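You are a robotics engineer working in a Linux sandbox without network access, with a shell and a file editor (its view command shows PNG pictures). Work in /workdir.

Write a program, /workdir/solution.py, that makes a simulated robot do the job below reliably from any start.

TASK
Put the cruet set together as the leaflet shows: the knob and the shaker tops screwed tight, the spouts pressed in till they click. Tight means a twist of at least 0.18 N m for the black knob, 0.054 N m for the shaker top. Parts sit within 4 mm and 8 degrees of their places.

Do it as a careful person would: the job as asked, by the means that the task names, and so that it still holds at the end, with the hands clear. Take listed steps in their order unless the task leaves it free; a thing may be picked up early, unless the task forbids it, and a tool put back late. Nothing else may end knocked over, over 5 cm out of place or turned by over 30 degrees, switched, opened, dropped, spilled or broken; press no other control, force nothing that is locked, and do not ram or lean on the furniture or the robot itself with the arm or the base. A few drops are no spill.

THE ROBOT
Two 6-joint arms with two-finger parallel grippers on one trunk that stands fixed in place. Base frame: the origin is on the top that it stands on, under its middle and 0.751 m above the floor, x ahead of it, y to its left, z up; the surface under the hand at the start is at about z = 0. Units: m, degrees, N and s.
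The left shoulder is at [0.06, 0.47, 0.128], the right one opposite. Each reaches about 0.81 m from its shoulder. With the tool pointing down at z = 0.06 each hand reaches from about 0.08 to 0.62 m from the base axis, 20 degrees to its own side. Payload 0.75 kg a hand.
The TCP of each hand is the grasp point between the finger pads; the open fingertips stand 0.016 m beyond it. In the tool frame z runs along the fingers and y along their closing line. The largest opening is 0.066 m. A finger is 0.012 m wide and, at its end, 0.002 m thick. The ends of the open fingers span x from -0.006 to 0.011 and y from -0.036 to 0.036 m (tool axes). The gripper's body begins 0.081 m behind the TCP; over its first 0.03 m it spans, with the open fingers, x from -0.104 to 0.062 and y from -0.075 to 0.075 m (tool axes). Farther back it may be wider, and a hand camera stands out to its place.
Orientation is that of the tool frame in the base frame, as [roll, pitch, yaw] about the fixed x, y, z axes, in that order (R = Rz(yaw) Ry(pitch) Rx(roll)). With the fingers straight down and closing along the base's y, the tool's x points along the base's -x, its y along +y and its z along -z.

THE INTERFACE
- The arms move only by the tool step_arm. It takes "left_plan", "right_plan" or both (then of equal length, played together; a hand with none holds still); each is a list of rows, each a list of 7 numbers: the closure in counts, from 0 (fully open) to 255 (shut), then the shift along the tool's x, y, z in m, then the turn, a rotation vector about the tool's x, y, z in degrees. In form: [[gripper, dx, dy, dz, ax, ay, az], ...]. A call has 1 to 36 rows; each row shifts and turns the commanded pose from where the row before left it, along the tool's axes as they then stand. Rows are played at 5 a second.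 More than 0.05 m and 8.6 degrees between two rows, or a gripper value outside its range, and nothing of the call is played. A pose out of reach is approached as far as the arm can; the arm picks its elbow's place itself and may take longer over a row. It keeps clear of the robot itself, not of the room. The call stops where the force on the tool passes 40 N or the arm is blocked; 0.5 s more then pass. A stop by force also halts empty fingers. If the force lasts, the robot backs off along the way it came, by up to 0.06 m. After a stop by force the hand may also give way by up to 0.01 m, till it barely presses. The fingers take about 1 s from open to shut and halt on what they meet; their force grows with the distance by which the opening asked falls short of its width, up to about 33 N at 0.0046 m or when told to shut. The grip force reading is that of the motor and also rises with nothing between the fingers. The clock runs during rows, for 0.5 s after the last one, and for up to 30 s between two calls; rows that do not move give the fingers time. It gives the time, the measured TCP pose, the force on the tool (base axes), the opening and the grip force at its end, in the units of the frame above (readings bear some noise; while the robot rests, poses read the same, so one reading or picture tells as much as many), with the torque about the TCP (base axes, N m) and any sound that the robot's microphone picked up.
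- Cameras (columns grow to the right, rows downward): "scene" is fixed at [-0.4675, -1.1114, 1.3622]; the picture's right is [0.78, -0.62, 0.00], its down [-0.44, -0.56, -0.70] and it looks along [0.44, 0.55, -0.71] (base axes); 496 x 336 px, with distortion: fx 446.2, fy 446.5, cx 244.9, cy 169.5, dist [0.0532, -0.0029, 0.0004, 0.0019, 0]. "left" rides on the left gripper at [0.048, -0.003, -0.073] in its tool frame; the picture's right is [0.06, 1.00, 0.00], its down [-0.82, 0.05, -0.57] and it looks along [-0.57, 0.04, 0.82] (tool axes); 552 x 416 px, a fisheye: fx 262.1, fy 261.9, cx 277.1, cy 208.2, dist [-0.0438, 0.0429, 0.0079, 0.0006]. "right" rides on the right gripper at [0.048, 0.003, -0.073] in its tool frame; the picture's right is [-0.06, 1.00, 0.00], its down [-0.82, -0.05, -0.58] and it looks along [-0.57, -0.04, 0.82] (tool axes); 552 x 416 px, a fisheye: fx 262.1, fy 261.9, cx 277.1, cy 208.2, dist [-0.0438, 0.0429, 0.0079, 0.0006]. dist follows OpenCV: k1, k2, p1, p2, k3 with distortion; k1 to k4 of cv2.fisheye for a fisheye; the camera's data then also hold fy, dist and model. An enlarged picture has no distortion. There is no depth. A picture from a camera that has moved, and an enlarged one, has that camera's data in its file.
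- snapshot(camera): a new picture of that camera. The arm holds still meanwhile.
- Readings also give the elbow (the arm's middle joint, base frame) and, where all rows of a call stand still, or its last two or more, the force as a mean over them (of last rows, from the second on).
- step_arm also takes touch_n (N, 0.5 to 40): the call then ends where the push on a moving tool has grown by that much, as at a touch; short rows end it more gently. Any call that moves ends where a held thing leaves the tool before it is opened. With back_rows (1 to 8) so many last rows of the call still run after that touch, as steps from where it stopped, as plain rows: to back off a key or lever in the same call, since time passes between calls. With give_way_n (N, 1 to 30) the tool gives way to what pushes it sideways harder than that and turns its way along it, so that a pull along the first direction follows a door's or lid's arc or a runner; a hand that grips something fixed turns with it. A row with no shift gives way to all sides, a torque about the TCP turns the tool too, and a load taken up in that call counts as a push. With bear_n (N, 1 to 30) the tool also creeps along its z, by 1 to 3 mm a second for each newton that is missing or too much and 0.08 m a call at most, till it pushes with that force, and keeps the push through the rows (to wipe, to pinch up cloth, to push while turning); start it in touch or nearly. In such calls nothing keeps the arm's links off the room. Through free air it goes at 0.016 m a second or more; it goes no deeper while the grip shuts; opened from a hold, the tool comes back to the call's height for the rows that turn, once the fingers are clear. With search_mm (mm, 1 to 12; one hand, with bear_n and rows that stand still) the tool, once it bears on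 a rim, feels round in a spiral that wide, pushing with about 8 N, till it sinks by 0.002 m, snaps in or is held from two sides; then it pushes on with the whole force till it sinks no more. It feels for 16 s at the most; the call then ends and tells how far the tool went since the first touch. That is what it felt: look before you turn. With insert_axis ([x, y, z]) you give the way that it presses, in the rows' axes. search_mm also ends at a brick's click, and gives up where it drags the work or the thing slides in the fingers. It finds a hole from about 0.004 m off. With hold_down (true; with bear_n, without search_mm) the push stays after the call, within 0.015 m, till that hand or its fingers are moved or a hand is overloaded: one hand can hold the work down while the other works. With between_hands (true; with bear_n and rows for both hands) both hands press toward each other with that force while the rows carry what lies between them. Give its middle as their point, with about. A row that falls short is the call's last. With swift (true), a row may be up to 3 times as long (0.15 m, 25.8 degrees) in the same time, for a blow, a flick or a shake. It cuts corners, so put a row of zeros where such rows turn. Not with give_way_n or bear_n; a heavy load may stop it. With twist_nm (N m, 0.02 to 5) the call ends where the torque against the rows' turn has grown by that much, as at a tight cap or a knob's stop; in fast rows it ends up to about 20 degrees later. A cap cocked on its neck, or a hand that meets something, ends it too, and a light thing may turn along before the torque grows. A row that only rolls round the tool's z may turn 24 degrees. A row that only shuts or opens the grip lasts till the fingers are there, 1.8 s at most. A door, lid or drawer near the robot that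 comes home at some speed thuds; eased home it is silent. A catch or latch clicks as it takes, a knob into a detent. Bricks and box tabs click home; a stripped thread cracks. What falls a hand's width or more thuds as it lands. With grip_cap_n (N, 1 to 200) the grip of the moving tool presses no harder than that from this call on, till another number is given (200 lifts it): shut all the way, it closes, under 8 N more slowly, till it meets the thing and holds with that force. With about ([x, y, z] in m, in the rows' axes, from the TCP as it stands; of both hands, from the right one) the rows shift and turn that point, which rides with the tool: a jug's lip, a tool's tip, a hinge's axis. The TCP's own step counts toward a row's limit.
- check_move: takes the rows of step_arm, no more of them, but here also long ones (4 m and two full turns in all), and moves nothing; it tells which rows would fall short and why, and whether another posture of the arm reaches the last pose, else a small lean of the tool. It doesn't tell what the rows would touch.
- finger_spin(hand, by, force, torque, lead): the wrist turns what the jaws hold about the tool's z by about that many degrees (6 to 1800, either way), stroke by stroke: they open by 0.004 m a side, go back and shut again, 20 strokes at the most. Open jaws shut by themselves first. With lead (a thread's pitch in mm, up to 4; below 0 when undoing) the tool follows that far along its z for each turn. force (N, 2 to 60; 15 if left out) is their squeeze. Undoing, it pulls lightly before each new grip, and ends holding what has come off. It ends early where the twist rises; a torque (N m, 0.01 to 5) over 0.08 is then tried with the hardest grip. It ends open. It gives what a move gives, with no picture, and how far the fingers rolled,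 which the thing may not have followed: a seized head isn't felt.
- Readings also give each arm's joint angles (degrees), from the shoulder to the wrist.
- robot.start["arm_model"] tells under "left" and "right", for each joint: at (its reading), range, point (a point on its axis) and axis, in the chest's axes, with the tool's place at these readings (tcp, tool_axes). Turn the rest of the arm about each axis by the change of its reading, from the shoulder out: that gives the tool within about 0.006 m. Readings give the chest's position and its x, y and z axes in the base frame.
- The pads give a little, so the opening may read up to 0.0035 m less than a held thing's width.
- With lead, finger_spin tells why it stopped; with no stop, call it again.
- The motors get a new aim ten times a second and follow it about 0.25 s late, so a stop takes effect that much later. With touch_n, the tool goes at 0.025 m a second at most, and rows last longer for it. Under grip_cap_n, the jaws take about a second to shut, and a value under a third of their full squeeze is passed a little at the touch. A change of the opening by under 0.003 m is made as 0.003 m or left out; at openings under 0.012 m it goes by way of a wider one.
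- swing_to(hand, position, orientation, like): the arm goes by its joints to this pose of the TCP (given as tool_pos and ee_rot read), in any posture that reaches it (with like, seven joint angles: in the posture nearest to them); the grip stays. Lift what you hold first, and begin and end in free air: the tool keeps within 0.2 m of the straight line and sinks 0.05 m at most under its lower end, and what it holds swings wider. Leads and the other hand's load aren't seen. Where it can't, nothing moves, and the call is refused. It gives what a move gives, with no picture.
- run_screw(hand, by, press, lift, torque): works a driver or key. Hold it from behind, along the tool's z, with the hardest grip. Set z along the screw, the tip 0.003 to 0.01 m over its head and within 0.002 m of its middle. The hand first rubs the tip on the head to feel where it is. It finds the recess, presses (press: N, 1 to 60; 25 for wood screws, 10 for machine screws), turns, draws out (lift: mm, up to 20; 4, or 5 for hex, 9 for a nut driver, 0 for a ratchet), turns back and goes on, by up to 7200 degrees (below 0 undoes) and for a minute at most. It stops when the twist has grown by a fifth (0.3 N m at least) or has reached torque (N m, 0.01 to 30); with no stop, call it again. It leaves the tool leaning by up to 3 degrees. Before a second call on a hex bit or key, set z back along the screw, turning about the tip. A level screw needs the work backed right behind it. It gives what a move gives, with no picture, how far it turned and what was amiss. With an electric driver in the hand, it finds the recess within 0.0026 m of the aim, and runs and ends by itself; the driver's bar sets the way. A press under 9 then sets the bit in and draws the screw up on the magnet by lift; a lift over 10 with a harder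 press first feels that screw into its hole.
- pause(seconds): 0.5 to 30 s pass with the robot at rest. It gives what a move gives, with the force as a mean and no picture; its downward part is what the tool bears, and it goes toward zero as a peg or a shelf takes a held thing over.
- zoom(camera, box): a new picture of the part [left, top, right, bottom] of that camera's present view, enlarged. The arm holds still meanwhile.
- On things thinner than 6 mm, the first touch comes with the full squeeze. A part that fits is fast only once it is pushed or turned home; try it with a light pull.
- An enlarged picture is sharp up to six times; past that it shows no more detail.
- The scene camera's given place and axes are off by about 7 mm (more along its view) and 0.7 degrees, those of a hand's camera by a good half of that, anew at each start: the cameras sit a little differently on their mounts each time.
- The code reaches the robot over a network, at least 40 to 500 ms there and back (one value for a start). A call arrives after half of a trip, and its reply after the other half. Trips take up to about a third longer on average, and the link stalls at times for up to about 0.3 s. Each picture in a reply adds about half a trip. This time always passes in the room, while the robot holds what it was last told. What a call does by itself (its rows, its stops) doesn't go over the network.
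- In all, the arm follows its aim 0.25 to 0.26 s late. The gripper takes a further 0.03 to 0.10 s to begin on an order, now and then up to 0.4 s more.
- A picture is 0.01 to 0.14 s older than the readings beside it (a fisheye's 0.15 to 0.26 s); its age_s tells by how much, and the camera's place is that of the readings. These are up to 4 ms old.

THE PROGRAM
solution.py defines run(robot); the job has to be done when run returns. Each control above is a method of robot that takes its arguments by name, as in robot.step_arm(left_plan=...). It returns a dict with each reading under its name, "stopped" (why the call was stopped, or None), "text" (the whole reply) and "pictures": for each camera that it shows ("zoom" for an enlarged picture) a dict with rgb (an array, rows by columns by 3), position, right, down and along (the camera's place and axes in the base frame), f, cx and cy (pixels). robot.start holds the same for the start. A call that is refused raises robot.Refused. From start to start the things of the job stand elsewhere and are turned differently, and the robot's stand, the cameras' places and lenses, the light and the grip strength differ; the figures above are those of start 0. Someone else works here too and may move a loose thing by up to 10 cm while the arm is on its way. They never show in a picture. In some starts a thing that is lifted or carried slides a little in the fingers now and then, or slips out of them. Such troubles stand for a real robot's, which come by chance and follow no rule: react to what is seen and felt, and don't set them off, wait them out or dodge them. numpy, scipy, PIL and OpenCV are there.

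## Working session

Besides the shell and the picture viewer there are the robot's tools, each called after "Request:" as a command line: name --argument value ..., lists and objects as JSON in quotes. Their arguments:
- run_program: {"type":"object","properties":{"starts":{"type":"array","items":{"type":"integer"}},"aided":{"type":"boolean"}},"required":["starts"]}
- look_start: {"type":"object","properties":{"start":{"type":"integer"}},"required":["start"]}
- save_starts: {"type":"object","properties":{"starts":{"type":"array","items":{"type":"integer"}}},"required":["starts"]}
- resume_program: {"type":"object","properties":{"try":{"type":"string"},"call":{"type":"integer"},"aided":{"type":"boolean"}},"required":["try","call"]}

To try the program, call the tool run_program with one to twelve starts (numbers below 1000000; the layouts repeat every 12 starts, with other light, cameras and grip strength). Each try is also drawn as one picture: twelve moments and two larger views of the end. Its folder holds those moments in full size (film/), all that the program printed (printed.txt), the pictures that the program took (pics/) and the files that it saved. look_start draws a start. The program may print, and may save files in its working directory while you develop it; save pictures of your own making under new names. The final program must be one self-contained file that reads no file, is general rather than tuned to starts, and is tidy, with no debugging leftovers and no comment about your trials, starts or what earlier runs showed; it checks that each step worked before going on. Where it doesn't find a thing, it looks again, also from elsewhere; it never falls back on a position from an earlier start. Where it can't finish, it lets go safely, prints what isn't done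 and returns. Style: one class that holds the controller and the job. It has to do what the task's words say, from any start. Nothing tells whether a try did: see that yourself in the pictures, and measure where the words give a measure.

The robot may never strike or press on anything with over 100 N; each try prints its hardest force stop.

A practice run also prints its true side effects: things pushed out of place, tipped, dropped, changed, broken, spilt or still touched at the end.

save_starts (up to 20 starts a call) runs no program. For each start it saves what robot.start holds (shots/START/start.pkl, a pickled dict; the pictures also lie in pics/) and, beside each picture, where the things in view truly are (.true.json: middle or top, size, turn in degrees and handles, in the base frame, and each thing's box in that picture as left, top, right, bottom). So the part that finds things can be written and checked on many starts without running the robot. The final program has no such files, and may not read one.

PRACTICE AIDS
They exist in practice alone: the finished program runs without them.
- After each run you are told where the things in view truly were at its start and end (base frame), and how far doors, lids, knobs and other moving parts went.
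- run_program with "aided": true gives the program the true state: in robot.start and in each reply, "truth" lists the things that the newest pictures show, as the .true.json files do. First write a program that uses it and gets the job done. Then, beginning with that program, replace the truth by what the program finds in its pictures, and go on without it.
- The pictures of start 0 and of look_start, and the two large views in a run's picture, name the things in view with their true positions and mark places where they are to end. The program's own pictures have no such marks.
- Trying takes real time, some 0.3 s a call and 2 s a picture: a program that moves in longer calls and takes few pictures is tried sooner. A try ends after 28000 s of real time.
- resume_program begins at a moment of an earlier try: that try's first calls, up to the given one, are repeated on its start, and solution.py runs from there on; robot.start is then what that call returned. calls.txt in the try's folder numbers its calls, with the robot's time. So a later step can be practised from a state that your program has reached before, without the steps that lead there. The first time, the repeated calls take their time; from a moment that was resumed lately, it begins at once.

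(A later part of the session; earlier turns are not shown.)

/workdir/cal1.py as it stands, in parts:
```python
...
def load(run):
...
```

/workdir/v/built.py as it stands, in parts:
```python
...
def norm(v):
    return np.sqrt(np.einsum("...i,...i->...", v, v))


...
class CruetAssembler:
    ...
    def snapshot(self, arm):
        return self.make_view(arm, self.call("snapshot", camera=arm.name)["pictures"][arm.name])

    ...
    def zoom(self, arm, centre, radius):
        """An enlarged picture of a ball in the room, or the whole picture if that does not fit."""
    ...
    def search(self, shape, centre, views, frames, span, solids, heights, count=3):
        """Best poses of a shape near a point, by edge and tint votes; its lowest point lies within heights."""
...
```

View /workdir/v/t.jpg

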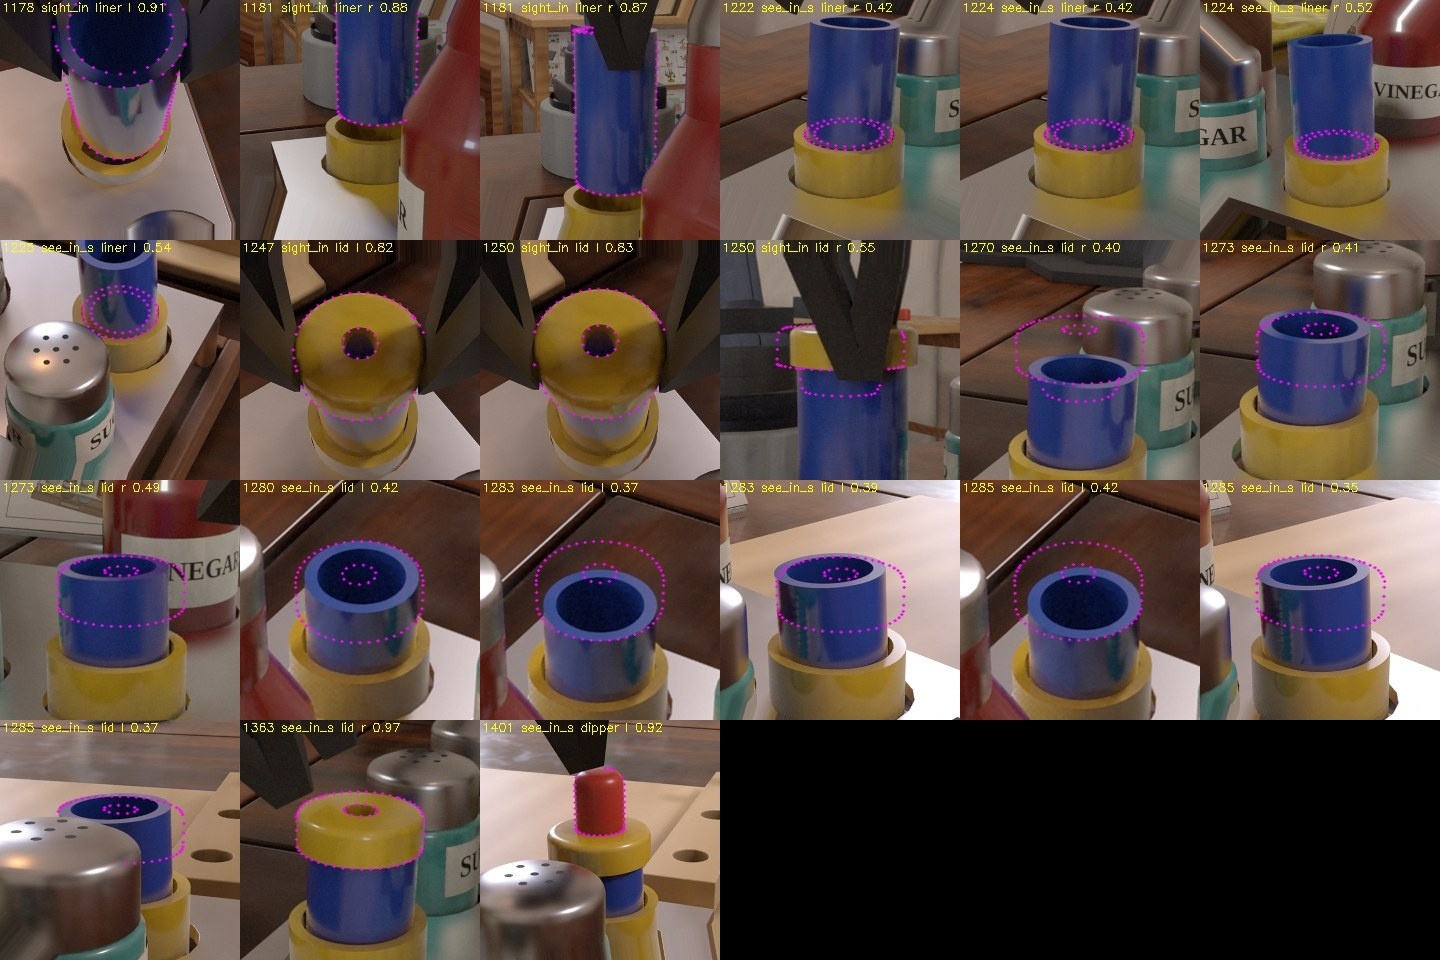

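```bash
cd /workdir; cat > t_stat2.py <<'E'
import glob,re,collections,numpy as np,sys
S=collections.defaultdict(list); H=collections.defaultdict(list); N=collections.defaultdict(list); R=collections.defaultdict(list)
for f in sorted(sum([glob.glob('/workdir/runs/%s_start*/out.txt'%r) for r in sys.argv[1:]],[])):
    L=open(f).read().split('\n'); last=None
    for l in L:
        m=re.search(r'register (\w+) sup (\S+) n (\d+)',l)
        if m: R[m[1]].append(float(m[2]))
        m=re.search(r'see_in_seat (\w+) sup (\S+) n (\d+)',l)
        if m: last=(m[1],float(m[2]),int(m[3]))
        m=re.search(r'seen height (\S+)',l)
        if m:
            if last: S[last[0]].append(last[1]); N[last[0]].append(last[2]); H[last[0]].append(float(m[1]))
            else: print('no view',f,l)
            last=None
for k in S: print(k,len(S[k]),'sup',np.sort(S[k])[:4],np.median(S[k]),'n',np.sort(N[k])[:3],'h',np.sort(H[k])[[0,1,-3,-2,-1]])
for k in R: print('reg',k,len(R[k]),np.sort(R[k])[:7],np.median(R[k]))
E
python3 t_stat2.py 050 051 052 053; cat src/e_grasp.py
```

```text
no view /workdir/runs/052_start43/out.txt [450 1097s c167]   seen height inf
no view /workdir/runs/052_start44/out.txt [1284 2632s c235]   seen height inf
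no view /workdir/runs/053_start48/out.txt [1062 2501s c167]   seen height inf
rack 12 sup [0.59 0.63 0.73 0.74] 0.755 n [278 278 313] h [-0.9 -0.8  1.2  1.5  1.6]
stem 12 sup [0.74 0.81 0.82 0.83] 0.85 n [40 48 59] h [-0.5 -0.4  0.3  0.3  0.5]
collar 12 sup [0.83 0.83 0.84 0.84] 0.85 n [65 66 66] h [-0.2 -0.2  0.2  0.2  0.2]
knob 15 sup [0.65 0.73 0.73 0.74] 0.8 n [46 46 47] h [-1.4 -1.2  6.8  6.8  6.8]
oil 11 sup [0.7  0.71 0.75 0.76] 0.77 n [38 57 59] h [-1.2 -1.1 -0.2 -0.1 -0.1]
vinegar 11 sup [0.62 0.66 0.67 0.73] 0.74 n [45 47 52] h [-2.1 -1.4 -0.2 -0.1 -0. ]
spout 25 sup [0.62 0.68 0.69 0.69] 0.74 n [70 71 77] h [-1.9 -0.5  2.2  2.3  2.7]
salt 11 sup [0.62 0.64 0.64 0.66] 0.66 n [46 60 67] h [-1.5 -1.3 -0.5 -0.4 -0.2]
pepper 11 sup [0.61 0.67 0.67 0.67] 0.7 n [47 50 50] h [-1.4 -1.4 -0.6 -0.3 -0.1]
sugar 11 sup [0.61 0.68 0.68 0.71] 0.71 n [41 51 56] h [-1.4 -1.  -0.7 -0.3  1.8]
top 34 sup [0.53 0.71 0.76 0.76] 0.845 n [20 21 23] h [-3.5 -2.8  1.3  1.3  1.5]
pot 11 sup [0.71 0.77 0.77 0.82] 0.85 n [44 50 50] h [-0.5 -0.4  0.2  0.2  0.3]
liner 15 sup [0.45 0.51 0.74 0.76] 0.81 n [33 39 40] h [-12.3 -11.7   1.7   2.2   2.3]
lid 14 sup [0.38 0.44 0.76 0.77] 0.875 n [35 37 47] h [0.5 0.7 2.6 inf inf]
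dipper 14 sup [0.2  0.33 0.34 0.34] 0.845 n [13 20 30] h [0.1 0.3 inf inf inf]
reg stand 164 [0.   0.   0.   0.   0.   0.   0.02] 0.67
reg collar 20 [0.25 0.25 0.67 0.7  0.71 0.73 0.73] 0.79
reg rack 241 [0.38 0.42 0.49 0.5  0.52 0.54 0.54] 0.79
reg oil 38 [0.45 0.52 0.57 0.57 0.58 0.58 0.58] 0.72
reg vinegar 38 [0.43 0.51 0.52 0.55 0.58 0.59 0.6 ] 0.725
reg salt 34 [0.   0.42 0.47 0.5  0.5  0.52 0.52] 0.64
reg pepper 35 [0.   0.   0.41 0.43 0.44 0.47 0.52] 0.62
reg sugar 42 [0.   0.   0.   0.43 0.46 0.46 0.46] 0.64
reg pot 39 [0.   0.6  0.69 0.72 0.73 0.73 0.75] 0.8
reg liner 47 [0.   0.34 0.36 0.37 0.38 0.41 0.41] 0.64
reg lid 50 [0.4  0.7  0.7  0.71 0.74 0.74 0.75] 0.81

    # ------------------------------------------------------------------ planning grasps

    def seat_of(self, name):
        """Where a part belongs, by what is known of its carrier now."""
        step = STEPS[name]
        carrier, frame = self.things[step.carrier], self.things["stand"].frame
        mouth = carrier.position + carrier.frame @ (step.place + step.depth * UP)
        return Record(position=mouth - step.depth * frame[:, 2], frame=frame, depth=step.depth, carrier=carrier)

    def ease(self, arm, positions, frames, openings, shifts, solids, spare):
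        """How well a hand can take poses and make the shifts from them: 1 at best, -inf without so much room to spare."""
        poses = positions + shifts
        q, slack = inverse(arm, poses, np.broadcast_to(frames, poses.shape + (3,)))
        slack = np.where((np.ptp(q, axis=0).max(-1) < 80 * DEG) & (frames[..., 2, 2] < 0.05), slack.min(0), -1)
        gap, openings = np.full(slack.shape, -1.0), np.broadcast_to(openings, slack.shape)
        for opening in np.unique(openings):
            tried = (slack > max(spare, 0) / MM * DEG) & (openings == opening)
            gap[tried] = 0.008
            for postures in q:
                if tried.any():
                    gap[tried] = np.minimum(gap[tried], self.clearance(arm, postures[tried], hand_balls(opening), solids, 0.008))
                    tried &= gap > spare
        return np.where(gap > spare, 1 - (1 - gap / 0.008) ** 2 - 0.5 * np.exp(-abs(slack) / (8 * DEG)), -np.inf)

    def work_solids(self, name):
        """What a hand has to keep clear of while it handles a thing; it may come a little closer to the ground."""
        solids = self.scenery([name])
        solids[(solids[:, 2] < 0.006) & (solids[:, 12] > 0.1), 2] -= MM
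        return solids

    def ease_at(self, arm, thing, goal, rise, grasps, yaws, play, spare=1.5 * MM):
        """The ease of each grasp, turned by each yaw round the thing's axis, with the thing at a goal."""
        spins = goal.frame @ turn_about(2, yaws)
        positions = goal.position + np.einsum("yij,gj->gyi", spins, [grasp.position for grasp in grasps])
        frames = spins @ np.array([grasp.frame for grasp in grasps])[:, None]
        back = -frames[..., 2] * np.array([grasp.retreat for grasp in grasps])[:, None, None]
        shifts = np.array([0 * back, back / 2, back, 0 * back + rise / 2 * UP, 0 * back + rise * UP])
        openings = np.minimum([[grasp.width + 2 * play] for grasp in grasps], FULL_OPENING)
        return self.ease(arm, positions, frames, openings, shifts, self.work_solids(thing.name), spare), positions, frames

    @staticmethod
    def liking(shape, grasp):
        """The worth of a grasp by itself. A spout is pressed by its nozzle, and the hand's camera should see the dipper's stalk."""
        worth = min(grasp.touch / 0.012, 1) - (grasp.lean / 100) ** 2 - 6 * abs(grasp.height - shape.middle[2])
        if shape.name == "spout" and grasp.height < NOZZLE_FOOT:
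            worth -= 0.3 + 30 * (NOZZLE_FOOT - grasp.height)
        if shape.name == "dipper":
            worth -= 0.5 * np.exp(-((grasp.lean + 28) / 30) ** 2)
        return worth

    def rank_grasps(self, arm, thing, goal=None, rise=0.0, room=AMPLE):
        """Grasps with which an arm can lower a thing to a goal and, given the room, take it where it is; the best first."""
        grasps, yaws = grasp_options(thing.shape), np.arange(24) * 15 * DEG
        merit = np.zeros((len(grasps), len(yaws)))
        if room:
            merit, _, frames = self.ease_at(arm, thing, thing, 0.025, grasps, yaws, *room)
            merit -= 1.2 * abs(frames[..., 2, 1])
            possible = np.flatnonzero(np.isfinite(merit).any(1))
            grasps, merit = [grasps[k] for k in possible], merit[possible]
        if goal and grasps:
            there = self.ease_at(arm, thing, goal, rise, grasps, yaws, RELEASE_PLAY)[0]
            merit += there.max(1, keepdims=True) if thing.shape.turned else there
        for grasp, row in zip(grasps, merit):
            grasp.arm, grasp.play, grasp.merit = arm, (room or AMPLE)[0], row.max() + self.liking(thing.shape, grasp) + self.whim()
        ranked = [spun(grasp, yaws[row.argmax()]) for grasp, row in zip(grasps, merit) if np.isfinite(grasp.merit)]
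        return sorted(ranked, key=lambda grasp: -grasp.merit)

    @staticmethod
    def present_grasp(arm):
        """The grasp as the held thing really sits in it."""
        return Record(**{**vars(arm.grasp), "position": -arm.held.position @ arm.held.frame, "frame": arm.held.frame.T})

    def plan_handover(self, thing, first, seconds):
        """A grasp for the other hand that fits beside the first one, and a pose in the air for passing the thing; or None."""
        giver, pairs = swept_balls(first, RELEASE_PLAY), []
        for second in seconds:
            taker, yaws = swept_balls(second, PICK_PLAY), np.arange(12) * 30 * DEG + np.arctan2(*first.frame[1::-1, 1])
            gaps = [(cdist(giver[:, :3], taker[:, :3] @ spin.T) - giver[:, 3:] - taker[:, 3]).min()
                    for spin in turn_about(2, yaws - np.arctan2(*second.frame[1::-1, 1]))]
            pairs += [(second.merit + 100 * min(gap, 0.012), spun(second, yaw - np.arctan2(*second.frame[1::-1, 1])))
                      for gap, yaw in zip(gaps, yaws) if gap > 0.005]
        places = self.random.uniform((0.17, -0.2, 0.14), (0.42, 0.2, 0.33), (3000, 3))
        frames, solids = Rotation.random(3000, random_state=self.random).as_matrix(), self.scenery([thing.name])
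        for _, second in sorted(pairs, key=lambda pair: -pair[0])[:12]:
            postures, merit = [], -2 * places[:, 2]
            for grasp in (first, second):
                tools = frames @ grasp.frame
                back = np.array([0, grasp.retreat + STANDOFF])[:, None, None] * tools[:, :, 2]
                q, slack = inverse(grasp.arm, places + frames @ grasp.position - back, np.array([tools] * 2))
                merit = merit + np.where(slack.min(0) > 6 * DEG, np.minimum(slack.min(0), 25 * DEG), -np.inf)
                postures.append(q)
            for k in np.argsort(-merit)[:min(np.isfinite(merit).sum(), 30)]:
                links = [self.arm_solids(grasp.arm, q[0, k])[len(HAND_SOLIDS):] for grasp, q in zip((first, second), postures)]
                if all(self.clearance(grasp.arm, q[:, k], hand_balls(FULL_OPENING), np.vstack([solids, other])).min() > 0.025
                       for grasp, q, other in zip((first, second), postures, links[::-1])):
                    return Record(grasp=second, posture=postures[0][0, k])
        return None

    def plan_release(self, arm, goal, rise):
        """The attitude in which the held thing can best be lowered to a goal, or None."""
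        held, grasp = arm.held, self.present_grasp(arm)
        yaws = np.arange(72 if held.thing.shape.turned else 1) * 5 * DEG
        ease, positions, frames = (part[0] for part in self.ease_at(arm, held.thing, goal, rise, [grasp], yaws, RELEASE_PLAY, 0))
        ease -= 0.08 * norm(inverse(arm, positions, frames)[0] - self.joints(arm))
        return goal.frame @ turn_about(2, yaws[ease.argmax()]) if np.isfinite(ease.max()) else None
```

```bash
cd /workdir; for r in runs/053_start4[6-9] runs/053_start5*; do echo $r; grep -hE '===== (top|knob|pot|oil)|stroke' $r/out.txt | sed -E 's/^\[[^]]*\] +//; s/ off .*//; s/stroke //; s/, / /g' | tr '\n' ' ' | sed 's/=====/\n/g' | grep -E 'top' | cut -c1-260; done
```

```text
runs/053_start46
 top 1 0 20 [2] strokes left lean 30 h 15 touch 10 160 160 [-1 -3] 160 [-2 -5] 160 [-1 -1] 140 [3 -5] 160 [0 10 5 8 5 2 -2 1 13 15 13] 
 top 2 0 
 top 2 1 70 [-3] strokes left lean 30 h 7 touch 12 140 140 [4 -3] 140 [7 -2] 140 [-2 -10] 140 [1 0] 82 [-2 11 9 7 9 6 10 17] 
 top 3 0 85 [0] strokes right lean 30 h 7 touch 12 145 145 [-2 0] 145 [-1 2] 145 [-2 -2] 145 [-4 2 -2 -1 -5] 142 [-4 -9 -8 -2 -3 3 5 6] 74 [1 0 9 2 14 18] 
runs/053_start47
 top 1 0 25 [0] strokes left lean 15 h 15 touch 9 165 165 [-6 -4] 165 [1 3] 165 [-3 -2] 165 [3 -2 4 0 1 -4] 108 [1 5 1 2 5 15 11] 
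 top 2 0 15 [3] strokes left lean 30 h 7 touch 12 140 140 [0 0] 140 [1 -9] 140 [4 -7] 140 [5 -8] 140 [4 1 -4 4 4 4] 74 [-2 6 12 10 5 14] 
 top 3 0 110 [4] strokes right lean 30 h 7 touch 12 145 145 [0 2] 145 [0 -1] 145 [1 -2] 145 [-3 -2 -3 3 -2 -3] 116 [1 -3 2 10 6 10 10 11 13] 
runs/053_start48
 top 1 0 strokes left lean 30 h 7 touch 12 155 155 [2 -4] 155 [-5 -6] 155 [3 -3] 155 [5 -3] 155 [8 10 5 0 -2 -3 1 2 5] 20 [2 23 16] 
 top 2 0 strokes left lean 30 h 12 touch 12 135 135 [-5 -1] 135 [3 -6] 135 [5 -2] 135 [1 -2] 132 [-5 -2 2 0 -4] 30 [5 12 17 8] 
 top 3 0 strokes right lean 30 h 7 touch 12 140 140 [-4 -3] 140 [-2 3] 140 [1 1] 140 [7 4] 140 [1 -2 -5 -1 -1 -1] 140 [3 -3 -3 8 8 7 4 6] 140 [-3 -5 6 9 2 14 3 6 15] 108 [-1 -2 3 8 15 8 14] 
 top 3 1 strokes right lean 30 h 15 touch 10 140 140 [-4 0 1 4 9 3 7 7 -2] 128 [-4 8 -2 2 5 6 10 15 14] 
runs/053_start49
 top 1 0 strokes left lean 15 h 15 touch 9 170 170 [-5 -4] 170 [-1 -5] 170 [-6 -1] 170 [2 1 -7 -2 -1 1] 86 [3 5 6 4 20 17] 
 top 2 0 strokes left lean 30 h 12 touch 12 140 140 [-4 -7] 140 [4 -8] 140 [3 -5] 140 [-4 -4] 140 [2 -1 -1 -9 -2 1] 30 [5 8 17 6] 
 top 3 0 95 [-1] strokes right lean 30 h 7 touch 12 145 145 [3 -2] 145 [3 -4] 145 [1 -5] 142 [-3 0 -1 0 -1] 118 [-1 -3 -1 4 9 5 13 20] 
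runs/053_start50
 top 1 0 20 [2] strokes left lean 15 h 15 touch 9 170 170 [-1 1] 170 [0 -4] 170 [3 -2] 170 [-4 -2 -3 2 2 3 4] 74 [4 3 5 12 15 17] 
 top 2 0 strokes left lean 30 h 7 touch 12 140 140 [-4 -2] 140 [-2 -9] 140 [5 -11] 140 [-1 -6] 140 [2 -2 1 -6 3 2] 30 [2 14 10 10] 
 top 3 0 105 [0] strokes right lean 30 h 12 touch 12 140 140 [0 -1] 140 [4 0] 140 [-2 4] 115 [-4 5] 140 [-4 -5 1 -2 0 -2 -2 -1] 140 [1 -2 0 4 5 3 4 6] 140 [3 10 10 5 11 10 9 3 1 -2 -1] 62 [-4 5 8 12 10 15] 
runs/053_start51
 top 1 0 50 [-1] strokes left lean 30 h 12 touch 12 155 155 [-1 -8] 155 [-4 -9] 155 [-7 -2] 155 [3 4 -2 9 4 7] 152 [-1 4 5 0 -11 3 -8 6 2] 30 [-2 15 18 15] 
 top 2 0 strokes left lean 30 h 7 touch 12 145 145 [-2 1] 145 [-4 -2] 145 [-2 -10] 145 [0 -8] 145 [-1 0 -2 -4 -6 -5 2] 52 [-6 2 13 13 18] 
 top 3 0 100 [-3] strokes left lean 30 h 7 touch 12 130 130 [-1 -3] 130 [-5 -4] 130 [0 -9] 130 [-1 -4] 128 [4 -4 3 4 5 4 9 9] 52 [1 8 6 10 16] 
```

```bash
cd /workdir; cat > t_tight.py <<'E'
import pickle,sys,re,numpy as np,glob
for d in sorted(sum([glob.glob('runs/'+a) for a in sys.argv[1:]],[])):
    f=open(d+'/views.pkl','rb'); V=[]
    while True:
        try: V.append(pickle.load(f))
        except EOFError: break
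    L=open(d+'/out.txt').read()
    for k,c in ((1,'salt'),(2,'pepper'),(3,'sugar')):
        a=re.findall(r'\[(\d+) .*===== top %d'%k,L); b=re.findall(r'\[(\d+) .*DONE top %d'%k,L)
        if not b: continue
        a,b=int(a[0]),int(b[0]); out=[]; prev=None
        for v in V:
            if a<=v['call']<=b+6 and c in v['truth']:
                C=v['truth'][c][0]; T=[t for t in v['truth'].get('top',[]) if np.linalg.norm(np.subtract(t['centre'],C['centre'])[:2])<.008 and t['centre'][2]-C['centre'][2]<.06]
                if T:
                    cur=(C['yaw'],T[0]['yaw'],round((T[0]['centre'][2]-C['centre'][2])*1000))
                    if cur!=prev: out.append(cur)
                    prev=cur
        if not out: continue
        c0,t0=out[0][:2]; w=lambda x:(x+180)%360-180
        print(d[5:],k,' '.join('%d:%d/%d'%(h,-w(c-c0),(-(t-t0)+(c-c0))%360) for c,t,h in out))
E
python3 t_tight.py '053_start*' '052_start*'
```

```text
052_start40 1 50:0/0 50:0/359 38:7/67 37:25/209 36:30/5 35:38/157 33:41/312 33:49/359
052_start43 1 49:0/0 39:-1/21 37:21/154 36:30/301 35:39/88 34:39/243 33:77/359 33:109/359
052_start43 3 52:0/0 38:11/89 37:24/216 36:35/346 35:73/88 34:87/194 33:98/325 33:178/0
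```

```bash
cd /workdir; ls runs/053_start48/pics | sed 's/^[0-9]*_//' | sort | uniq -c; python3 - <<'E'
import pickle,numpy as np
f=open('runs/053_start48/views.pkl','rb'); V=[]
while True:
    try: V.append(pickle.load(f))
    except EOFError: break
for v in V:
    if 843<v['call']<940: print(v['call'],v['arm'],v['size'],[(np.round(np.array(t['centre'])*1000).astype(int).tolist(),t['yaw']) for t in v['truth']['top']+v['truth']['pepper']])
E
grep -n "PUSH_RATE\|STIFFNESS\|^FRICTION\|PAD_CENTRE\|FINGER_BALLS =" -A1 src/a_head.py src/a_world.py | cut -c1-200
```

```text
     19 left.json
     19 left.png
     29 right.json
     29 right.png
      1 scene.json
      1 scene.png
    294 zoom.json
    294 zoom.png
src/a_head.py:29:PAD_CENTRE = 0.003
src/a_head.py-30-CAMERA_PLACE = {"left": np.array([48.41, -2.72, -74.25]) * MM, "right": np.array([47.67, 2.52, -72.42]) * MM}
--
src/a_head.py:38:STIFFNESS = np.array([43.0, 265.0, 238.0, 50.0, 150.0, 10.4])
src/a_head.py:39:FRICTION = np.array([0.19, 0.32, 0.35, 0.19, 0.21, 0.17]) * DEG
src/a_head.py-40-LOAD_FRICTION = np.array([0.0, 0.32, 0.08, 0.0, 0.0, 0.0])
--
src/a_head.py:42:PUSH_RATE = 2.5
src/a_head.py-43-
--
src/a_world.py:93:FINGER_BALLS = finger_balls()
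src/a_world.py-94-BODY_BALLS = np.array(Traceback (most recent call last):
  File "<stdin>", line 7, in <module>
KeyError: 'top'
```

```bash
cd /workdir; cat > solution.py <<'E'
def run(robot):
    def p(tag, r): print(tag, len(r.get('truth') or []), [t['name'].split()[-1][:4] for t in r.get('truth') or []])
    p('start', robot.start)
    p('zs', robot.zoom(camera='scene', box=[0,0,60,60]))
    p('sl', robot.snapshot(camera='left'))
    p('zl', robot.zoom(camera='left', box=[230,100,330,200]))
    p('sr', robot.snapshot(camera='right'))
    p('zr', robot.zoom(camera='right', box=[230,100,330,200]))
    p('pause', robot.pause(seconds=0.5))
    raise SystemExit
E
cat x2.py; sed -n 60,120p src/a_world.py
```

```text
CAP = 1500
def put(self, name, spot, frame):
    def go():
        t = self.things.get(name); self.empty_hands(t)
        if not self.holder_of(t): t = self.locate(name)
        self.say('PUT', name, 'tilt now %.0f' % (angle_between(t.frame[:, 2], UP) / DEG), self.true_off(t))
        goal = Record(position=np.array(spot) - frame @ t.shape.middle * [1, 1, 0] - UP * (t.shape.hull @ frame[2]).min(), frame=frame)
        arm = self.fetch(t, goal, 0.02); self.set_down(arm, goal.position, self.plan_release(arm, goal, 0.02)); self.withdraw(arm)
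    self.persist(go)
def body(self):
    self.persist(self.survey)
    solids = self.scenery()[1:]
    def free(x, y):
        P = np.array([(x + a, y + b, 0.0) for a in np.arange(-.05, .051, .01) for b in np.arange(-.08, .081, .01)])
        return P[np.argmax(distance_to(solids, P + .01 * UP, .1))]
    down = np.diag([1., -1, -1])
    for name in ('lid',):
        p = free(.12, .15); put(self, name, p, down); put(self, name, free(.12, -.12), np.eye(3))
        t = self.locate(name); self.say('RESULT', name, self.true_off(t))
    old = copy.copy(self.things['pepper'])
    put(self, 'pepper', (.66, -.70, 0), frame_along([.4, 1, 0]))
    for a in self.arms: self.rest(a)
    self.things['pepper'] = old
    put(self, 'pepper', old.position * [1, 1, 0] + .01 * UP, np.eye(3))
    t = self.locate('pepper'); self.say('RESULT', self.true_off(t))
run = harness(body)
    skin, hidden = 0.7 * MM, np.zeros(len(points), bool)
    sights = eyes - points
    halves = solids[:, 12:15] + solids[:, 15:].max(1)[:, None] * [1, 1, 0] - skin
    offsets = solids[:, None, :3] - points
    share = np.clip(dot(offsets, sights) / dot(sights, sights), 0, 1)
    near = norm(offsets - share[..., None] * sights) < norm(halves)[:, None]
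    for k in np.flatnonzero(near.any(1)):
        tried, frame = np.flatnonzero(near[k] & ~hidden), solids[k, 3:12].reshape(3, 3)
        start, way = -offsets[k, tried] @ frame, sights[tried] @ frame + 1e-12
        bounds = np.sort([(-halves[k] - start) / way, (halves[k] - start) / way], 0)
        enter, leave = np.maximum(bounds[0].max(1), 0), np.minimum(bounds[1].min(1), 1)
        hit = enter < leave
        if solids[k, 15:].any():
            closest = np.clip(-dot(start[:, :2], way[:, :2]) / dot(way[:, :2], way[:, :2]), enter, leave)
            probes = start + np.array([enter, closest, leave])[..., None] * way
            radius = np.interp(probes[..., 2], solids[k, 14] * np.array([-1, 1]), solids[k, 15:])
            hit &= (norm(probes[..., :2]) < radius - skin).any(0)
        hidden[tried] = hit
    return hidden


def finger_balls():
    """Balls (x, y, z, radius) that fill one finger, y counted from its tip's inner face."""
    balls = []
    for z in (14.5, 11, 7, 2, -4, -11, -20, -31, -44, -58):
        inner = 0.095 * (16 - z)
        radius = (np.interp(z, [-45, -33, 6, 16], [27, 24, 5.5, 2.5]) - inner) / 2
        low = np.interp(z, [-45, -35, 0, 16], [-23, -19, -6, -1.5]) + radius
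        high = np.interp(z, [-45, -35, 0, 16], [31, 23, 12, 8.5]) - radius
        balls += [(x, inner + radius, z, radius) for x in np.linspace(low, high, 3)]
    return np.array(balls) * MM


FINGER_BALLS = finger_balls()
BODY_BALLS = np.array(
    [(x, y, -85, 15) for x in (-7, 7) for y in range(-62, 63, 31)]
    + [(x, y, z, 8) for x in (-14, 14) for y in (-69, 69) for z in (-78, -92)]
    + [(32, 0, -82, 10), (52, 0, -80, 12), (-26, 0, -102, 14), (-45, 0, -114, 15), (-8, 0, -114, 28),
       (0, 0, -150, 34), (0, 0, -198, 40)]
    + [(x, y, z, 18) for x, z in ((-72, -118), (-92, -108)) for y in (-9, 9)]) * MM
HAND_SOLIDS = np.array([box((-23, -60, -72), (31, 60, 16)), box((-22, -76, -100), (64, 76, -70)),
                        box((-106, -24, -136), (22, 24, -92)), cone(-235, -130, 36)])
ROBOT_SOLIDS = np.array(
    [box((-2000, -2000, -200), (2000, 2000, 0)), cone(0, 95, 52),
     rod_between(np.array([0, 0, 0.07]), np.array([-0.17, 0, 0.64]), 0.025)]
    + [solid for y in (-470, 470) for solid in (cone(0, 12, 108, at=(60, y)), cone(0, 160, 68, at=(60, y)))])
# The robot refuses to bring a hand, as its motors read it, this near to the arm's own base.
BASE_GUARD = {hand: cone(0, 60, 63, 78, at=(68, 470 * SIDE[hand])) for hand in HANDS}
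GUARD_MARGIN = 0.031
# What the arms keep out of until the table has been looked at.
UNSEEN = np.array([box((60, -560, 0), (560, 560, 125)), box((170, -80, 0), (400, 80, 185)),
                   box((520, -300, 0), (800, 140, 130)), box((590, -300, 0), (800, 140, 275))])
# What lies round the work area, and the housings behind the arms' bases, are never looked at.
SURROUNDS = np.array([box((-300, -1200, 0), (500, -630, 300)), box((-300, 630, 0), (1200, 1200, 300)),
                      box((900, -1200, 0), (1200, 700, 300)),
                      box((-220, -630, 0), (-10, -330, 150)), box((-220, 330, 0), (-10, 630, 150))])


def hand_balls(opening):
    finger = FINGER_BALLS + [0, opening / 2, 0, 0]
    return np.vstack([finger, finger * [1, -1, 1, 1], BODY_BALLS])
```

Request:
run_program --starts '[48]' --aided true

```text
start 48: the program ran to its end; ended at 5 s after 6 calls; force stops 0; side effects: none; picture: runs/054_start48/film.png
truly, at the start (base frame, m): cruet stand middle [0.282, 0.007, 0.091], turned -92.0 degrees; holed rack middle [0.376, 0.29, 0.036], turned -90.0 degrees; wooden stem middle [0.274, 0.39, 0.058], turned -90.0 degrees; white collar middle [0.269, 0.325, 0.015], turned -90.0 degrees; oil bottle middle [0.419, -0.165, 0.064], turned 56.0 degrees; vinegar bottle middle [0.437, -0.453, 0.022], turned -177.0 degrees; salt caster middle [0.339, -0.18, 0.044], turned -75.0 degrees; pepper caster middle [0.324, -0.256, 0.044], turned 153.0 degrees; sugar caster middle [0.12, -0.344, 0.018], turned -87.0 degrees; mustard pot middle [0.49, -0.246, 0.018], turned -88.0 degrees; blue liner middle [0.257, 0.211, 0.037], turned 113.0 degrees; mustard lid middle [0.205, 0.168, 0.018], turned -93.0 degrees; mustard dipper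 middle [0.219, -0.34, 0.05], turned -90.0 degrees; black knob middle [0.269, 0.26, 0.027], turned -90.0 degrees; pouring spout middle [0.285, -0.339, 0.022], turned -114.0 degrees; pouring spout middle [0.251, -0.241, 0.022], turned 102.0 degrees
truly, at the end (base frame, m): cruet stand middle [0.282, 0.007, 0.091], turned -92.0 degrees; holed rack middle [0.376, 0.29, 0.036], turned -90.0 degrees; wooden stem middle [0.274, 0.39, 0.058], turned -90.0 degrees; white collar middle [0.269, 0.325, 0.015], turned -90.0 degrees; oil bottle middle [0.419, -0.165, 0.064], turned 56.0 degrees; vinegar bottle middle [0.437, -0.453, 0.022], turned -177.0 degrees; salt caster middle [0.339, -0.18, 0.044], turned -75.0 degrees; pepper caster middle [0.324, -0.256, 0.044], turned 153.0 degrees; sugar caster middle [0.12, -0.344, 0.018], turned -87.0 degrees; mustard pot middle [0.49, -0.246, 0.018], turned -88.0 degrees; blue liner middle [0.257, 0.211, 0.037], turned 113.0 degrees; mustard lid middle [0.205, 0.168, 0.018], turned -93.0 degrees; mustard dipper middle [0.219, -0.34, 0.05], turned -90.0 degrees; black knob middle [0.269, 0.26, 0.027], turned -90.0 degrees; pouring spout middle [0.285, -0.339, 0.022], turned -114.0 degrees; pouring spout middle [0.251, -0.241, 0.022], turned 102.0 degrees
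start 16 ['stan', 'rack', 'stem', 'coll', 'bott', 'bott', 'cast', 'cast', 'cast', 'pot', 'line', 'lid', 'dipp', 'knob', 'spou', 'spou']
zs 16 ['stan', 'rack', 'stem', 'coll', 'bott', 'bott', 'cast', 'cast', 'cast', 'pot', 'line', 'lid', 'dipp', 'knob', 'spou', 'spou']
sl 16 ['stan', 'rack', 'stem', 'coll', 'bott', 'bott', 'cast', 'cast', 'cast', 'pot', 'line', 'lid', 'dipp', 'knob', 'spou', 'spou']
zl 16 ['stan', 'rack', 'stem', 'coll', 'bott', 'bott', 'cast', 'cast', 'cast', 'pot', 'line', 'lid', 'dipp', 'knob', 'spou', 'spou']
sr 16 ['stan', 'rack', 'stem', 'coll', 'bott', 'bott', 'cast', 'cast', 'cast', 'pot', 'line', 'lid', 'dipp', 'knob', 'spou', 'spou']
zr 16 ['stan', 'rack', 'stem', 'coll', 'bott', 'bott', 'cast', 'cast', 'cast', 'pot', 'line', 'lid', 'dipp', 'knob', 'spou', 'spou']
pause 16 ['stan', 'rack', 'stem', 'coll', 'bott', 'bott', 'cast', 'cast', 'cast', 'pot', 'line', 'lid', 'dipp', 'knob', 'spou', 'spou']
```

```bash
cd /workdir; cat > t_tight.py <<'E'
import pickle,sys,re,numpy as np,glob
for d in sorted(sum([glob.glob('runs/'+a) for a in sys.argv[1:]],[])):
    f=open(d+'/views.pkl','rb'); V=[]
    while True:
        try: V.append(pickle.load(f))
        except EOFError: break
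    L=open(d+'/out.txt').read()
    for k,c in (('knob','stand'),('top 1','salt'),('top 2','pepper'),('top 3','sugar')):
        a=re.findall(r'\[(\d+) .*===== %s'%k,L); b=re.findall(r'\[(\d+) .*DONE %s'%k,L)
        if not b: continue
        a,b=int(a[0]),int(b[0]); out=[]; tot=0; rel=0
        for m in re.finditer(r'\[(\d+) .*   stroke (\d+)',L):
            n=int(m[1])
            if a<n<b:
                y0=[v for v in V if v['call']<n][-1]['truth'][c][0]['yaw']; y1=[v for v in V if v['call']>n][0]['truth'][c][0]['yaw']
                sp=(y0-y1+60)%360-60; tot+=int(m[2]); rel+=int(m[2])-sp; out.append('%s/%d'%(m[2],sp))
        print(d[5:],k,'total',tot,'rel',rel,*out)
E
python3 t_tight.py '053_start*' '052_start*' | sort -k2,2 -s
```

```text
052_start40 knob total 2181 rel 2174.0 145/0 325/1 325/2 325/0 325/1 325/0 325/0 86/3
052_start42 knob total 2176 rel 2174.0 160/1 325/0 325/0 325/1 325/1 325/0 325/-1 66/0
052_start43 knob total 2199 rel 2191.0 55/0 325/0 325/4 325/0 325/1 321/0 325/0 176/2 22/1
052_start44 knob total 2193 rel 2189.0 155/0 325/2 325/-1 325/3 325/-1 325/0 325/0 88/1
052_start45 knob total 2185 rel 2173.0 125/0 325/0 325/1 325/6 325/1 325/1 325/0 110/3
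053_start46 knob total 2179 rel 2179.0 55/-1 205/0 205/1 205/0 205/0 205/0 205/0 205/0 205/0 205/0 205/0 74/0
053_start47 knob total 2176 rel 2173.0 160/0 210/1 210/0 210/0 210/1 210/0 210/1 210/0 210/0 210/0 126/0
053_start48 knob total 2169 rel 2168.0 55/0 205/0 205/0 205/0 205/0 205/1 205/0 205/0 205/0 205/0 205/0 64/0
053_start49 knob total 2184 rel 2176.0 60/1 325/0 325/0 325/6 325/0 325/0 325/0 174/1
053_start50 knob total 2184 rel 2171.0 160/0 325/0 325/2 325/2 325/7 325/0 325/0 74/2
053_start51 knob total 2191 rel 2173.0 55/0 325/11 325/1 325/1 325/2 325/1 325/0 186/2
052_start40 top 1 total 769 rel 720.0 75/7 160/18 160/5 160/8 160/3 54/8
052_start40 top 2 total 762 rel 718.0 20/6 140/13 140/6 140/4 140/5 140/8 42/2
052_start40 top 3 total 839 rel 700.0 75/4 140/21 140/55 140/22 140/7 140/25 64/5
052_start42 top 1 total 792 rel 723.0 160/15 160/6 160/4 160/2 152/42
052_start42 top 2 total 748 rel 717.0 75/3 145/9 145/0 145/4 130/0 108/15
052_start42 top 3 total 788 rel 719.0 110/9 140/6 140/5 140/15 140/11 118/23
052_start43 top 1 total 827 rel 718.0 20/-1 155/22 155/9 155/9 155/0 155/38 32/32
052_start43 top 2 total 862 rel 722.0 120/3 140/9 140/2 140/7 140/2 140/84 42/33
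052_start43 top 3 total 900 rel 722.0 100/11 140/13 140/11 140/38 120/14 140/11 120/80
052_start44 top 1 total 834 rel 719.0 20/0 155/17 155/1 155/18 155/1 152/38 42/40
052_start44 top 2 total 882 rel 721.0 120/2 140/15 140/7 140/-1 140/65 140/25 62/48
052_start44 top 3 total 1306 rel 726.0 100/3 145/31 145/11 145/10 145/1 142/47 142/138 145/144 145/144 52/51
052_start45 top 1 total 825 rel 726.0 15/0 170/18 170/10 170/15 170/10 130/46
052_start45 top 2 total 892 rel 724.0 140/12 140/20 140/8 140/4 140/0 140/75 52/49
052_start45 top 3 total 1259 rel 753.0 75/5 145/4 145/8 145/6 130/2 142/39 145/127 145/143 145/131 42/41
053_start46 top 1 total 800 rel 721.0 20/12 160/11 160/9 160/15 140/3 160/29
053_start46 top 2 total 712 rel 651.0 70/4 140/18 140/15 140/7 140/10 82/7
053_start46 top 3 total 881 rel 727.0 85/4 145/14 145/10 145/10 145/7 142/36 74/73
053_start47 top 1 total 793 rel 720.0 25/2 165/19 165/12 165/9 165/2 108/29
053_start47 top 2 total 789 rel 725.0 15/5 140/10 140/1 140/1 140/1 140/23 74/23
053_start47 top 3 total 806 rel 720.0 110/-2 145/10 145/8 145/11 145/0 116/59
053_start48 top 1 total 795 rel 723.0 155/17 155/7 155/2 155/11 155/16 20/19
053_start48 top 2 total 702 rel 627.0 135/19 135/9 135/18 135/11 132/16 30/2
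053_start48 top 3 total 1356 rel 745.0 140/14 140/3 140/8 140/9 140/15 140/66 140/139 108/105 140/139 128/113
053_start49 top 1 total 766 rel 724.0 170/5 170/8 170/6 170/3 86/20
053_start49 top 2 total 730 rel 698.0 140/10 140/2 140/2 140/14 140/1 30/3
053_start49 top 3 total 790 rel 708.0 95/10 145/15 145/12 145/9 142/21 118/15
053_start50 top 1 total 774 rel 727.0 20/2 170/4 170/3 170/7 170/4 74/27
053_start50 top 2 total 730 rel 689.0 140/19 140/2 140/8 140/5 140/5 30/2
053_start50 top 3 total 1122 rel 731.0 105/12 140/58 140/38 140/33 115/15 140/1 140/38 140/136 62/60
053_start51 top 1 total 852 rel 720.0 50/2 155/-1 155/9 155/9 155/88 152/2 30/23
053_start51 top 2 total 777 rel 718.0 145/7 145/8 145/4 145/4 145/9 52/27
053_start51 top 3 total 800 rel 722.0 100/1 130/6 130/7 130/6 130/11 128/15 52/32
```

```bash
cd /workdir; cat > t_knob.py <<'E'
import pickle,sys,re,numpy as np,glob
for d in sorted(sum([glob.glob('runs/'+a) for a in sys.argv[1:]],[])):
    f=open(d+'/views.pkl','rb'); V=[]
    while True:
        try: V.append(pickle.load(f))
        except EOFError: break
    L=open(d+'/out.txt').read(); k='knob'
    a=re.findall(r'\[(\d+) .*===== %s'%k,L); b=re.findall(r'\[(\d+) .*DONE %s'%k,L)
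    if not b: continue
    a,b=int(a[0]),int(b[0]); out=[]; rel=0
    for m in re.finditer(r'\[(\d+) .*   stroke (\d+) (\[.*?\])',L):
        n=int(m[1])
        if a<n<b:
            T0=[v for v in V if v['call']<n][-1]['truth']; T1=[v for v in V if v['call']>n][0]['truth']
            r=(T0[k][0]['yaw']-T0['stand'][0]['yaw']-T1[k][0]['yaw']+T1['stand'][0]['yaw']-int(m[2])+180)%360-180; rel+=int(m[2])+r; out.append('%d'%r); last=m[2]+m[3]
    print(d[5:],'true rel',rel,*out,last)
E
python3 t_knob.py '053_start*' '052_start*'
```

```text
052_start40 true rel 2171.0 0 -1 -3 -1 -1 -1 0 -3 86[-3, 4, 2, 16, 25, 42]
052_start42 true rel 2171.0 -1 -1 0 -1 -1 0 1 -2 66[1, 3, 9, 43]
052_start43 true rel 2186.0 -1 1 -4 0 -2 0 0 -1 -6 22[2, 85]
052_start44 true rel 2183.0 1 -2 -1 -3 0 -1 -1 -3 88[2, 5, 5, 7, 37]
052_start45 true rel 2169.0 1 -1 -1 -10 -1 -1 0 -3 110[-3, 1, 1, 5, 8, 38]
053_start46 true rel 2177.0 1 1 -1 0 0 0 0 0 0 1 0 -4 74[2, 5, -1, 20, 27, 55]
053_start47 true rel 2174.0 0 0 0 1 -1 0 0 0 1 0 -3 126[-3, 9, 4, -1, 9, -2, 10, 10, 19, 48]
053_start48 true rel 2171.0 -1 1 1 0 1 0 0 1 0 1 1 -3 64[4, -2, 10, 8, 40]
053_start49 true rel 2168.0 -2 0 -1 -8 0 -1 -1 -3 174[-7, 4, 6, 2, 7, 1, 0, 8, 21, 38]
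053_start50 true rel 2171.0 0 1 -2 -2 -7 0 0 -3 74[-3, 4, 6, 13, 26, 48]
053_start51 true rel 2166.0 1 -11 0 -1 -2 -1 -1 -10 186[-4, 5, 4, 6, 7, 3, 5, 3, 10, 67]
```

```bash
cd /workdir; for r in runs/052_start4[02345]; do echo $r; grep -hE '===== (top|knob|pot|oil)|stroke' $r/out.txt | sed -E 's/^\[[^]]*\] +//; s/ off \[ *\S+ +\S+ +(\S+) *\]/z\1/; s/stroke //; s/, / /g' | tr '\n' ' ' | sed 's/=====/\n/g' | grep -E 'top' | cut -c1-360; done; sed -n 25,75p src/a_head.py
```

```text
runs/052_start40
 top 1 0 
 top 1 1 75 [-1]z-0.4 strokes left lean 30 h 7 touch 12 160 160 [-1 -7]z-0.8 160 [-5 -5]z-1. 160 [-1 -9]z-1.2 160 [-3 0 -6 0 -2 5]z-0. 54 [3 4 15 14]z-0.1 
 top 2 0 20 [1]z-0. strokes left lean 30 h 12 touch 12 140 140 [-1 -1]z-0.7 140 [2 -5]z-0.7 140 [4 -6]z-0.4 140 [0 -9]z-1.1 140 [0 2 4 8 7 5 5]z-1.4 42 [4 17 11 15]z-0.6 
 top 3 0 75 [-1]z-0.3 strokes right lean 30 h 12 touch 12 140 140 [-3 -4]z-1. 140 [0 0]z1.3 140 [1 -3]z-0.9 140 [-1 -3]z-0.5 140 [-2 -3 -4 0 5 7 9 3 9 5]z-2. 64 [4 9 9 4 15]z-1.1 
runs/052_start42
 top 1 0 strokes left lean 30 h 7 touch 12 160 160 [-9 -6]z0.4 160 [0 -3]z-0.1 160 [-3 -2]z-0.6 160 [-8 -6]z-0.6 152 [-6 5 4 -2 0 8 9 5 12]z-1.3 
 top 2 0 75 [3]z-0.3 strokes left lean 30 h 7 touch 12 145 145 [1 -3]z-0.6 145 [4 -6]z-0.5 145 [3 -6]z-0.7 130 [5 -8]z-0.2 108 [-11 -1 1 13 9 8 15]z-0.3 
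 top 3 0 110 [4]z-0.8 strokes right lean 30 h 12 touch 12 140 140 [2 4]z-0.9 140 [-1 4]z-1.1 140 [-2 4]z-0. 140 [-3 0 -1 0 5]z-1.2 118 [-1 -2 1 1 11 11 14 13]z-1.8 
runs/052_start43
 top 1 0 20 [0]z-0.3 strokes left lean 30 h 7 touch 12 155 155 [0 1]z0.7 155 [-2 -3]z-1.2 155 [2 -2]z-0.7 155 [1 1]z-1.3 155 [1 10 5 3 -5 -9 5 7 12]z-1.7 32 [0 25 18]z-0.1 
 top 2 0 120 [3]z-0.3 strokes left lean 30 h 12 touch 12 140 140 [1 -1]z-1.1 140 [5 -1]z-0.8 140 [0 -5]z-1.2 140 [2 -3 5 4 2]z-1.7 140 [-4 0 6 10 6 1 19 8 3]z-0.1 42 [7 15 18 20]z-0.2 
 top 3 0 100 [3]z-0.2 strokes right lean 30 h 12 touch 12 140 140 [0 -5]z-0.9 140 [1 -1]z-0.7 140 [-5 1]z0.3 120 [-1 1]z-1.6 140 [1 -6 -3 0 1 2 3 9]z-2.8 120 [-2 -3 5 7 6 15 14]z-0.5 
runs/052_start44
 top 1 0 20 [0]z-0.2 strokes left lean 30 h 15 touch 10 155 155 [0 1]z-0.2 155 [3 0]z-1.3 155 [-4 -3]z-0.8 155 [-3 1]z-0.5 152 [1 12 0 3 2 -4 10 6 10]z-1.3 42 [5 24 13 21]z-0.9 
 top 2 0 120 [-2]z-0.4 strokes left lean 30 h 7 touch 12 140 140 [1 -8]z-0.9 140 [1 -8]z-1. 140 [3 -3]z-0.7 140 [4 5 -1 4 7]z0.5 140 [-1 0 8 4 2 6 6 10]z-0.5 62 [1 10 10 13 10 12]z0.1 
 top 3 0 100 [0]z-0.6 strokes right lean 30 h 7 touch 12 145 145 [-2 0]z1.1 145 [-2 -1]z0.3 145 [-4 5]z0.1 145 [0 1 2 1 2]z-1.5 142 [0 -2 3 1 3 2 12 1]z-2. 142 [4 1 1 8 3 6 6 6]z0.2 145 [-6 -4 10 5 6 10 9 5 4 10]z-0.7 145 [-1 6 10 7 5 11 6 7 12]z-0.3 52 [-3 9 10 10 14]z-1. 
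runs/052_start45
 top 1 0 15 [3]z-0.1 strokes left lean 15 h 15 touch 9 170 170 [-1 -2]z1.2 170 [-4 2]z0.2 170 [-1 -3]z-0.2 170 [-1 0 -4 1 2 13]z-1.1 130 [-1 4 4 4 4 12 14 10]z-0.8 
 top 2 0 strokes left lean 30 h 7 touch 12 140 140 [2 -9]z-0.5 140 [-1 -4]z-0.8 140 [-2 -7]z-0.6 140 [-2 -10]z0.7 140 [0 -3 -3 -5 -4]z-1. 140 [0 0 10 10 4 8 8 6 2 8]z-0.1 52 [-2 8 10 14 14]z-0.5 
 top 3 0 75 [-6]z0.2 strokes right lean 30 h 7 touch 12 145 145 [-5 -8]z-1. 145 [-8 -8]z-1.3 145 [-4 -7]z-1.4 130 [-6 -5]z-0.9 142 [1 0 -3 -6 -2 4 -3 -12]z-1.4 145 [-4 3 3 6 4 -2 2 -5 -8 2]z-1. 145 [0 1 8 0 0 3 0 -8 -2]z-1.4 145 [-9 3 1 0 1 5 1 -6 -11]z-0.4 42 [10 7 8 12]z-1. 
JOINT_LOW = np.array([-150, -95, 27, -140, 14, -166]) * DEG
JOINT_HIGH = np.array([150, 66, 168, 140, 120, 166]) * DEG
FULL_OPENING = 0.066
FINGERTIP = 0.016
PAD_CENTRE = 0.003
CAMERA_PLACE = {"left": np.array([48.41, -2.72, -74.25]) * MM, "right": np.array([47.67, 2.52, -72.42]) * MM}
CAMERA_TURN = {"left": np.array([-28.08, -26.42, 83.62]) * DEG, "right": np.array([-26.9, -28.51, 90.19]) * DEG}

# Usual size of an arm's errors: joint offsets, shift and turn of its camera, shift and tilt of its base.
ERROR_SIZES = np.r_[np.array([1.0, 0.5, 0.5, 2.5, 1.8, 2.5]) * DEG, np.array([6, 3, 6]) * MM, [0.23 * DEG] * 3,
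                    np.array([3, 1.5, 2]) * MM, np.array([0.15, 0.6]) * DEG]

# Servo model: stiffness (N m/rad), dry friction (as an angle) and its growth with load.
STIFFNESS = np.array([43.0, 265.0, 238.0, 50.0, 150.0, 10.4])
FRICTION = np.array([0.19, 0.32, 0.35, 0.19, 0.21, 0.17]) * DEG
LOAD_FRICTION = np.array([0.0, 0.32, 0.08, 0.0, 0.0, 0.0])
LINK_MASSES = (0.79, 0.32, 0.52)
PUSH_RATE = 2.5

# Survey poses: TCP x, y, z, then the tool's heading and lean in degrees.
SURVEY = {
    "left": [(0.21, 0.03, 0.26, 50, -20), (0.15, 0.16, 0.24, 70, -20), (0.40, 0.28, 0.20, 10, 25),
             (0.27, 0.42, 0.23, -30, -25), (0.44, 0.11, 0.21, -120, 40), (0.17, 0.15, 0.26, -140, -25),
             (0.33, 0.16, 0.22, -160, -20), (0.26, 0.36, 0.21, -120, -20), (0.28, 0.38, 0.20, -90, -5)],
    "right": [(0.17, -0.17, 0.26, 10, -25), (0.15, -0.28, 0.21, 10, 35), (0.39, -0.32, 0.21, -140, -15),
              (0.23, -0.43, 0.25, -20, -25), (0.20, -0.42, 0.27, 10, -10), (0.33, -0.20, 0.23, 70, 50),
              (0.37, -0.19, 0.18, -170, -25), (0.35, -0.09, 0.25, 130, -25), (0.35, -0.49, 0.24, 40, -25)],
}
# Poses that show the table beside the robot and beyond the boards, where a thing may have rolled to.
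OUTSKIRTS = {hand: [(x, y * side, z, yaw * side, lean) for x, y, z, yaw, lean in (
    (0.14, 0.22, 0.22, 175, -5), (0.12, 0.17, 0.24, 140, 0), (0.04, 0.25, 0.24, -150, -10), (-0.06, 0.25, 0.24, -90, -25),
    (-0.08, 0.27, 0.24, -20, -25), (0.44, 0.46, 0.21, 20, -5), (0.3, 0.45, 0.22, 80, -15), (0.5, 0.45, 0.21, -60, -15),
    (0.57, 0.53, 0.2, 45, 5), (0.58, 0.42, 0.2, 70, 10))]
    for hand, side in SIDE.items()}
# The parts of the table that are searched: lowest and highest x, lowest and highest y.
WORK_AREA, WHOLE_TABLE = (0.04, 0.56, -0.58, 0.58), (-0.12, 0.8, -0.86, 0.62)


def unit(v):
    v = np.asarray(v, float)
    return v / np.maximum(np.linalg.norm(v, axis=-1, keepdims=True), 1e-12)


def norm(v):
    return np.sqrt(np.einsum("...i,...i->...", v, v))


def dot(a, b):
    return np.einsum("...i,...i->...", a, b)
```

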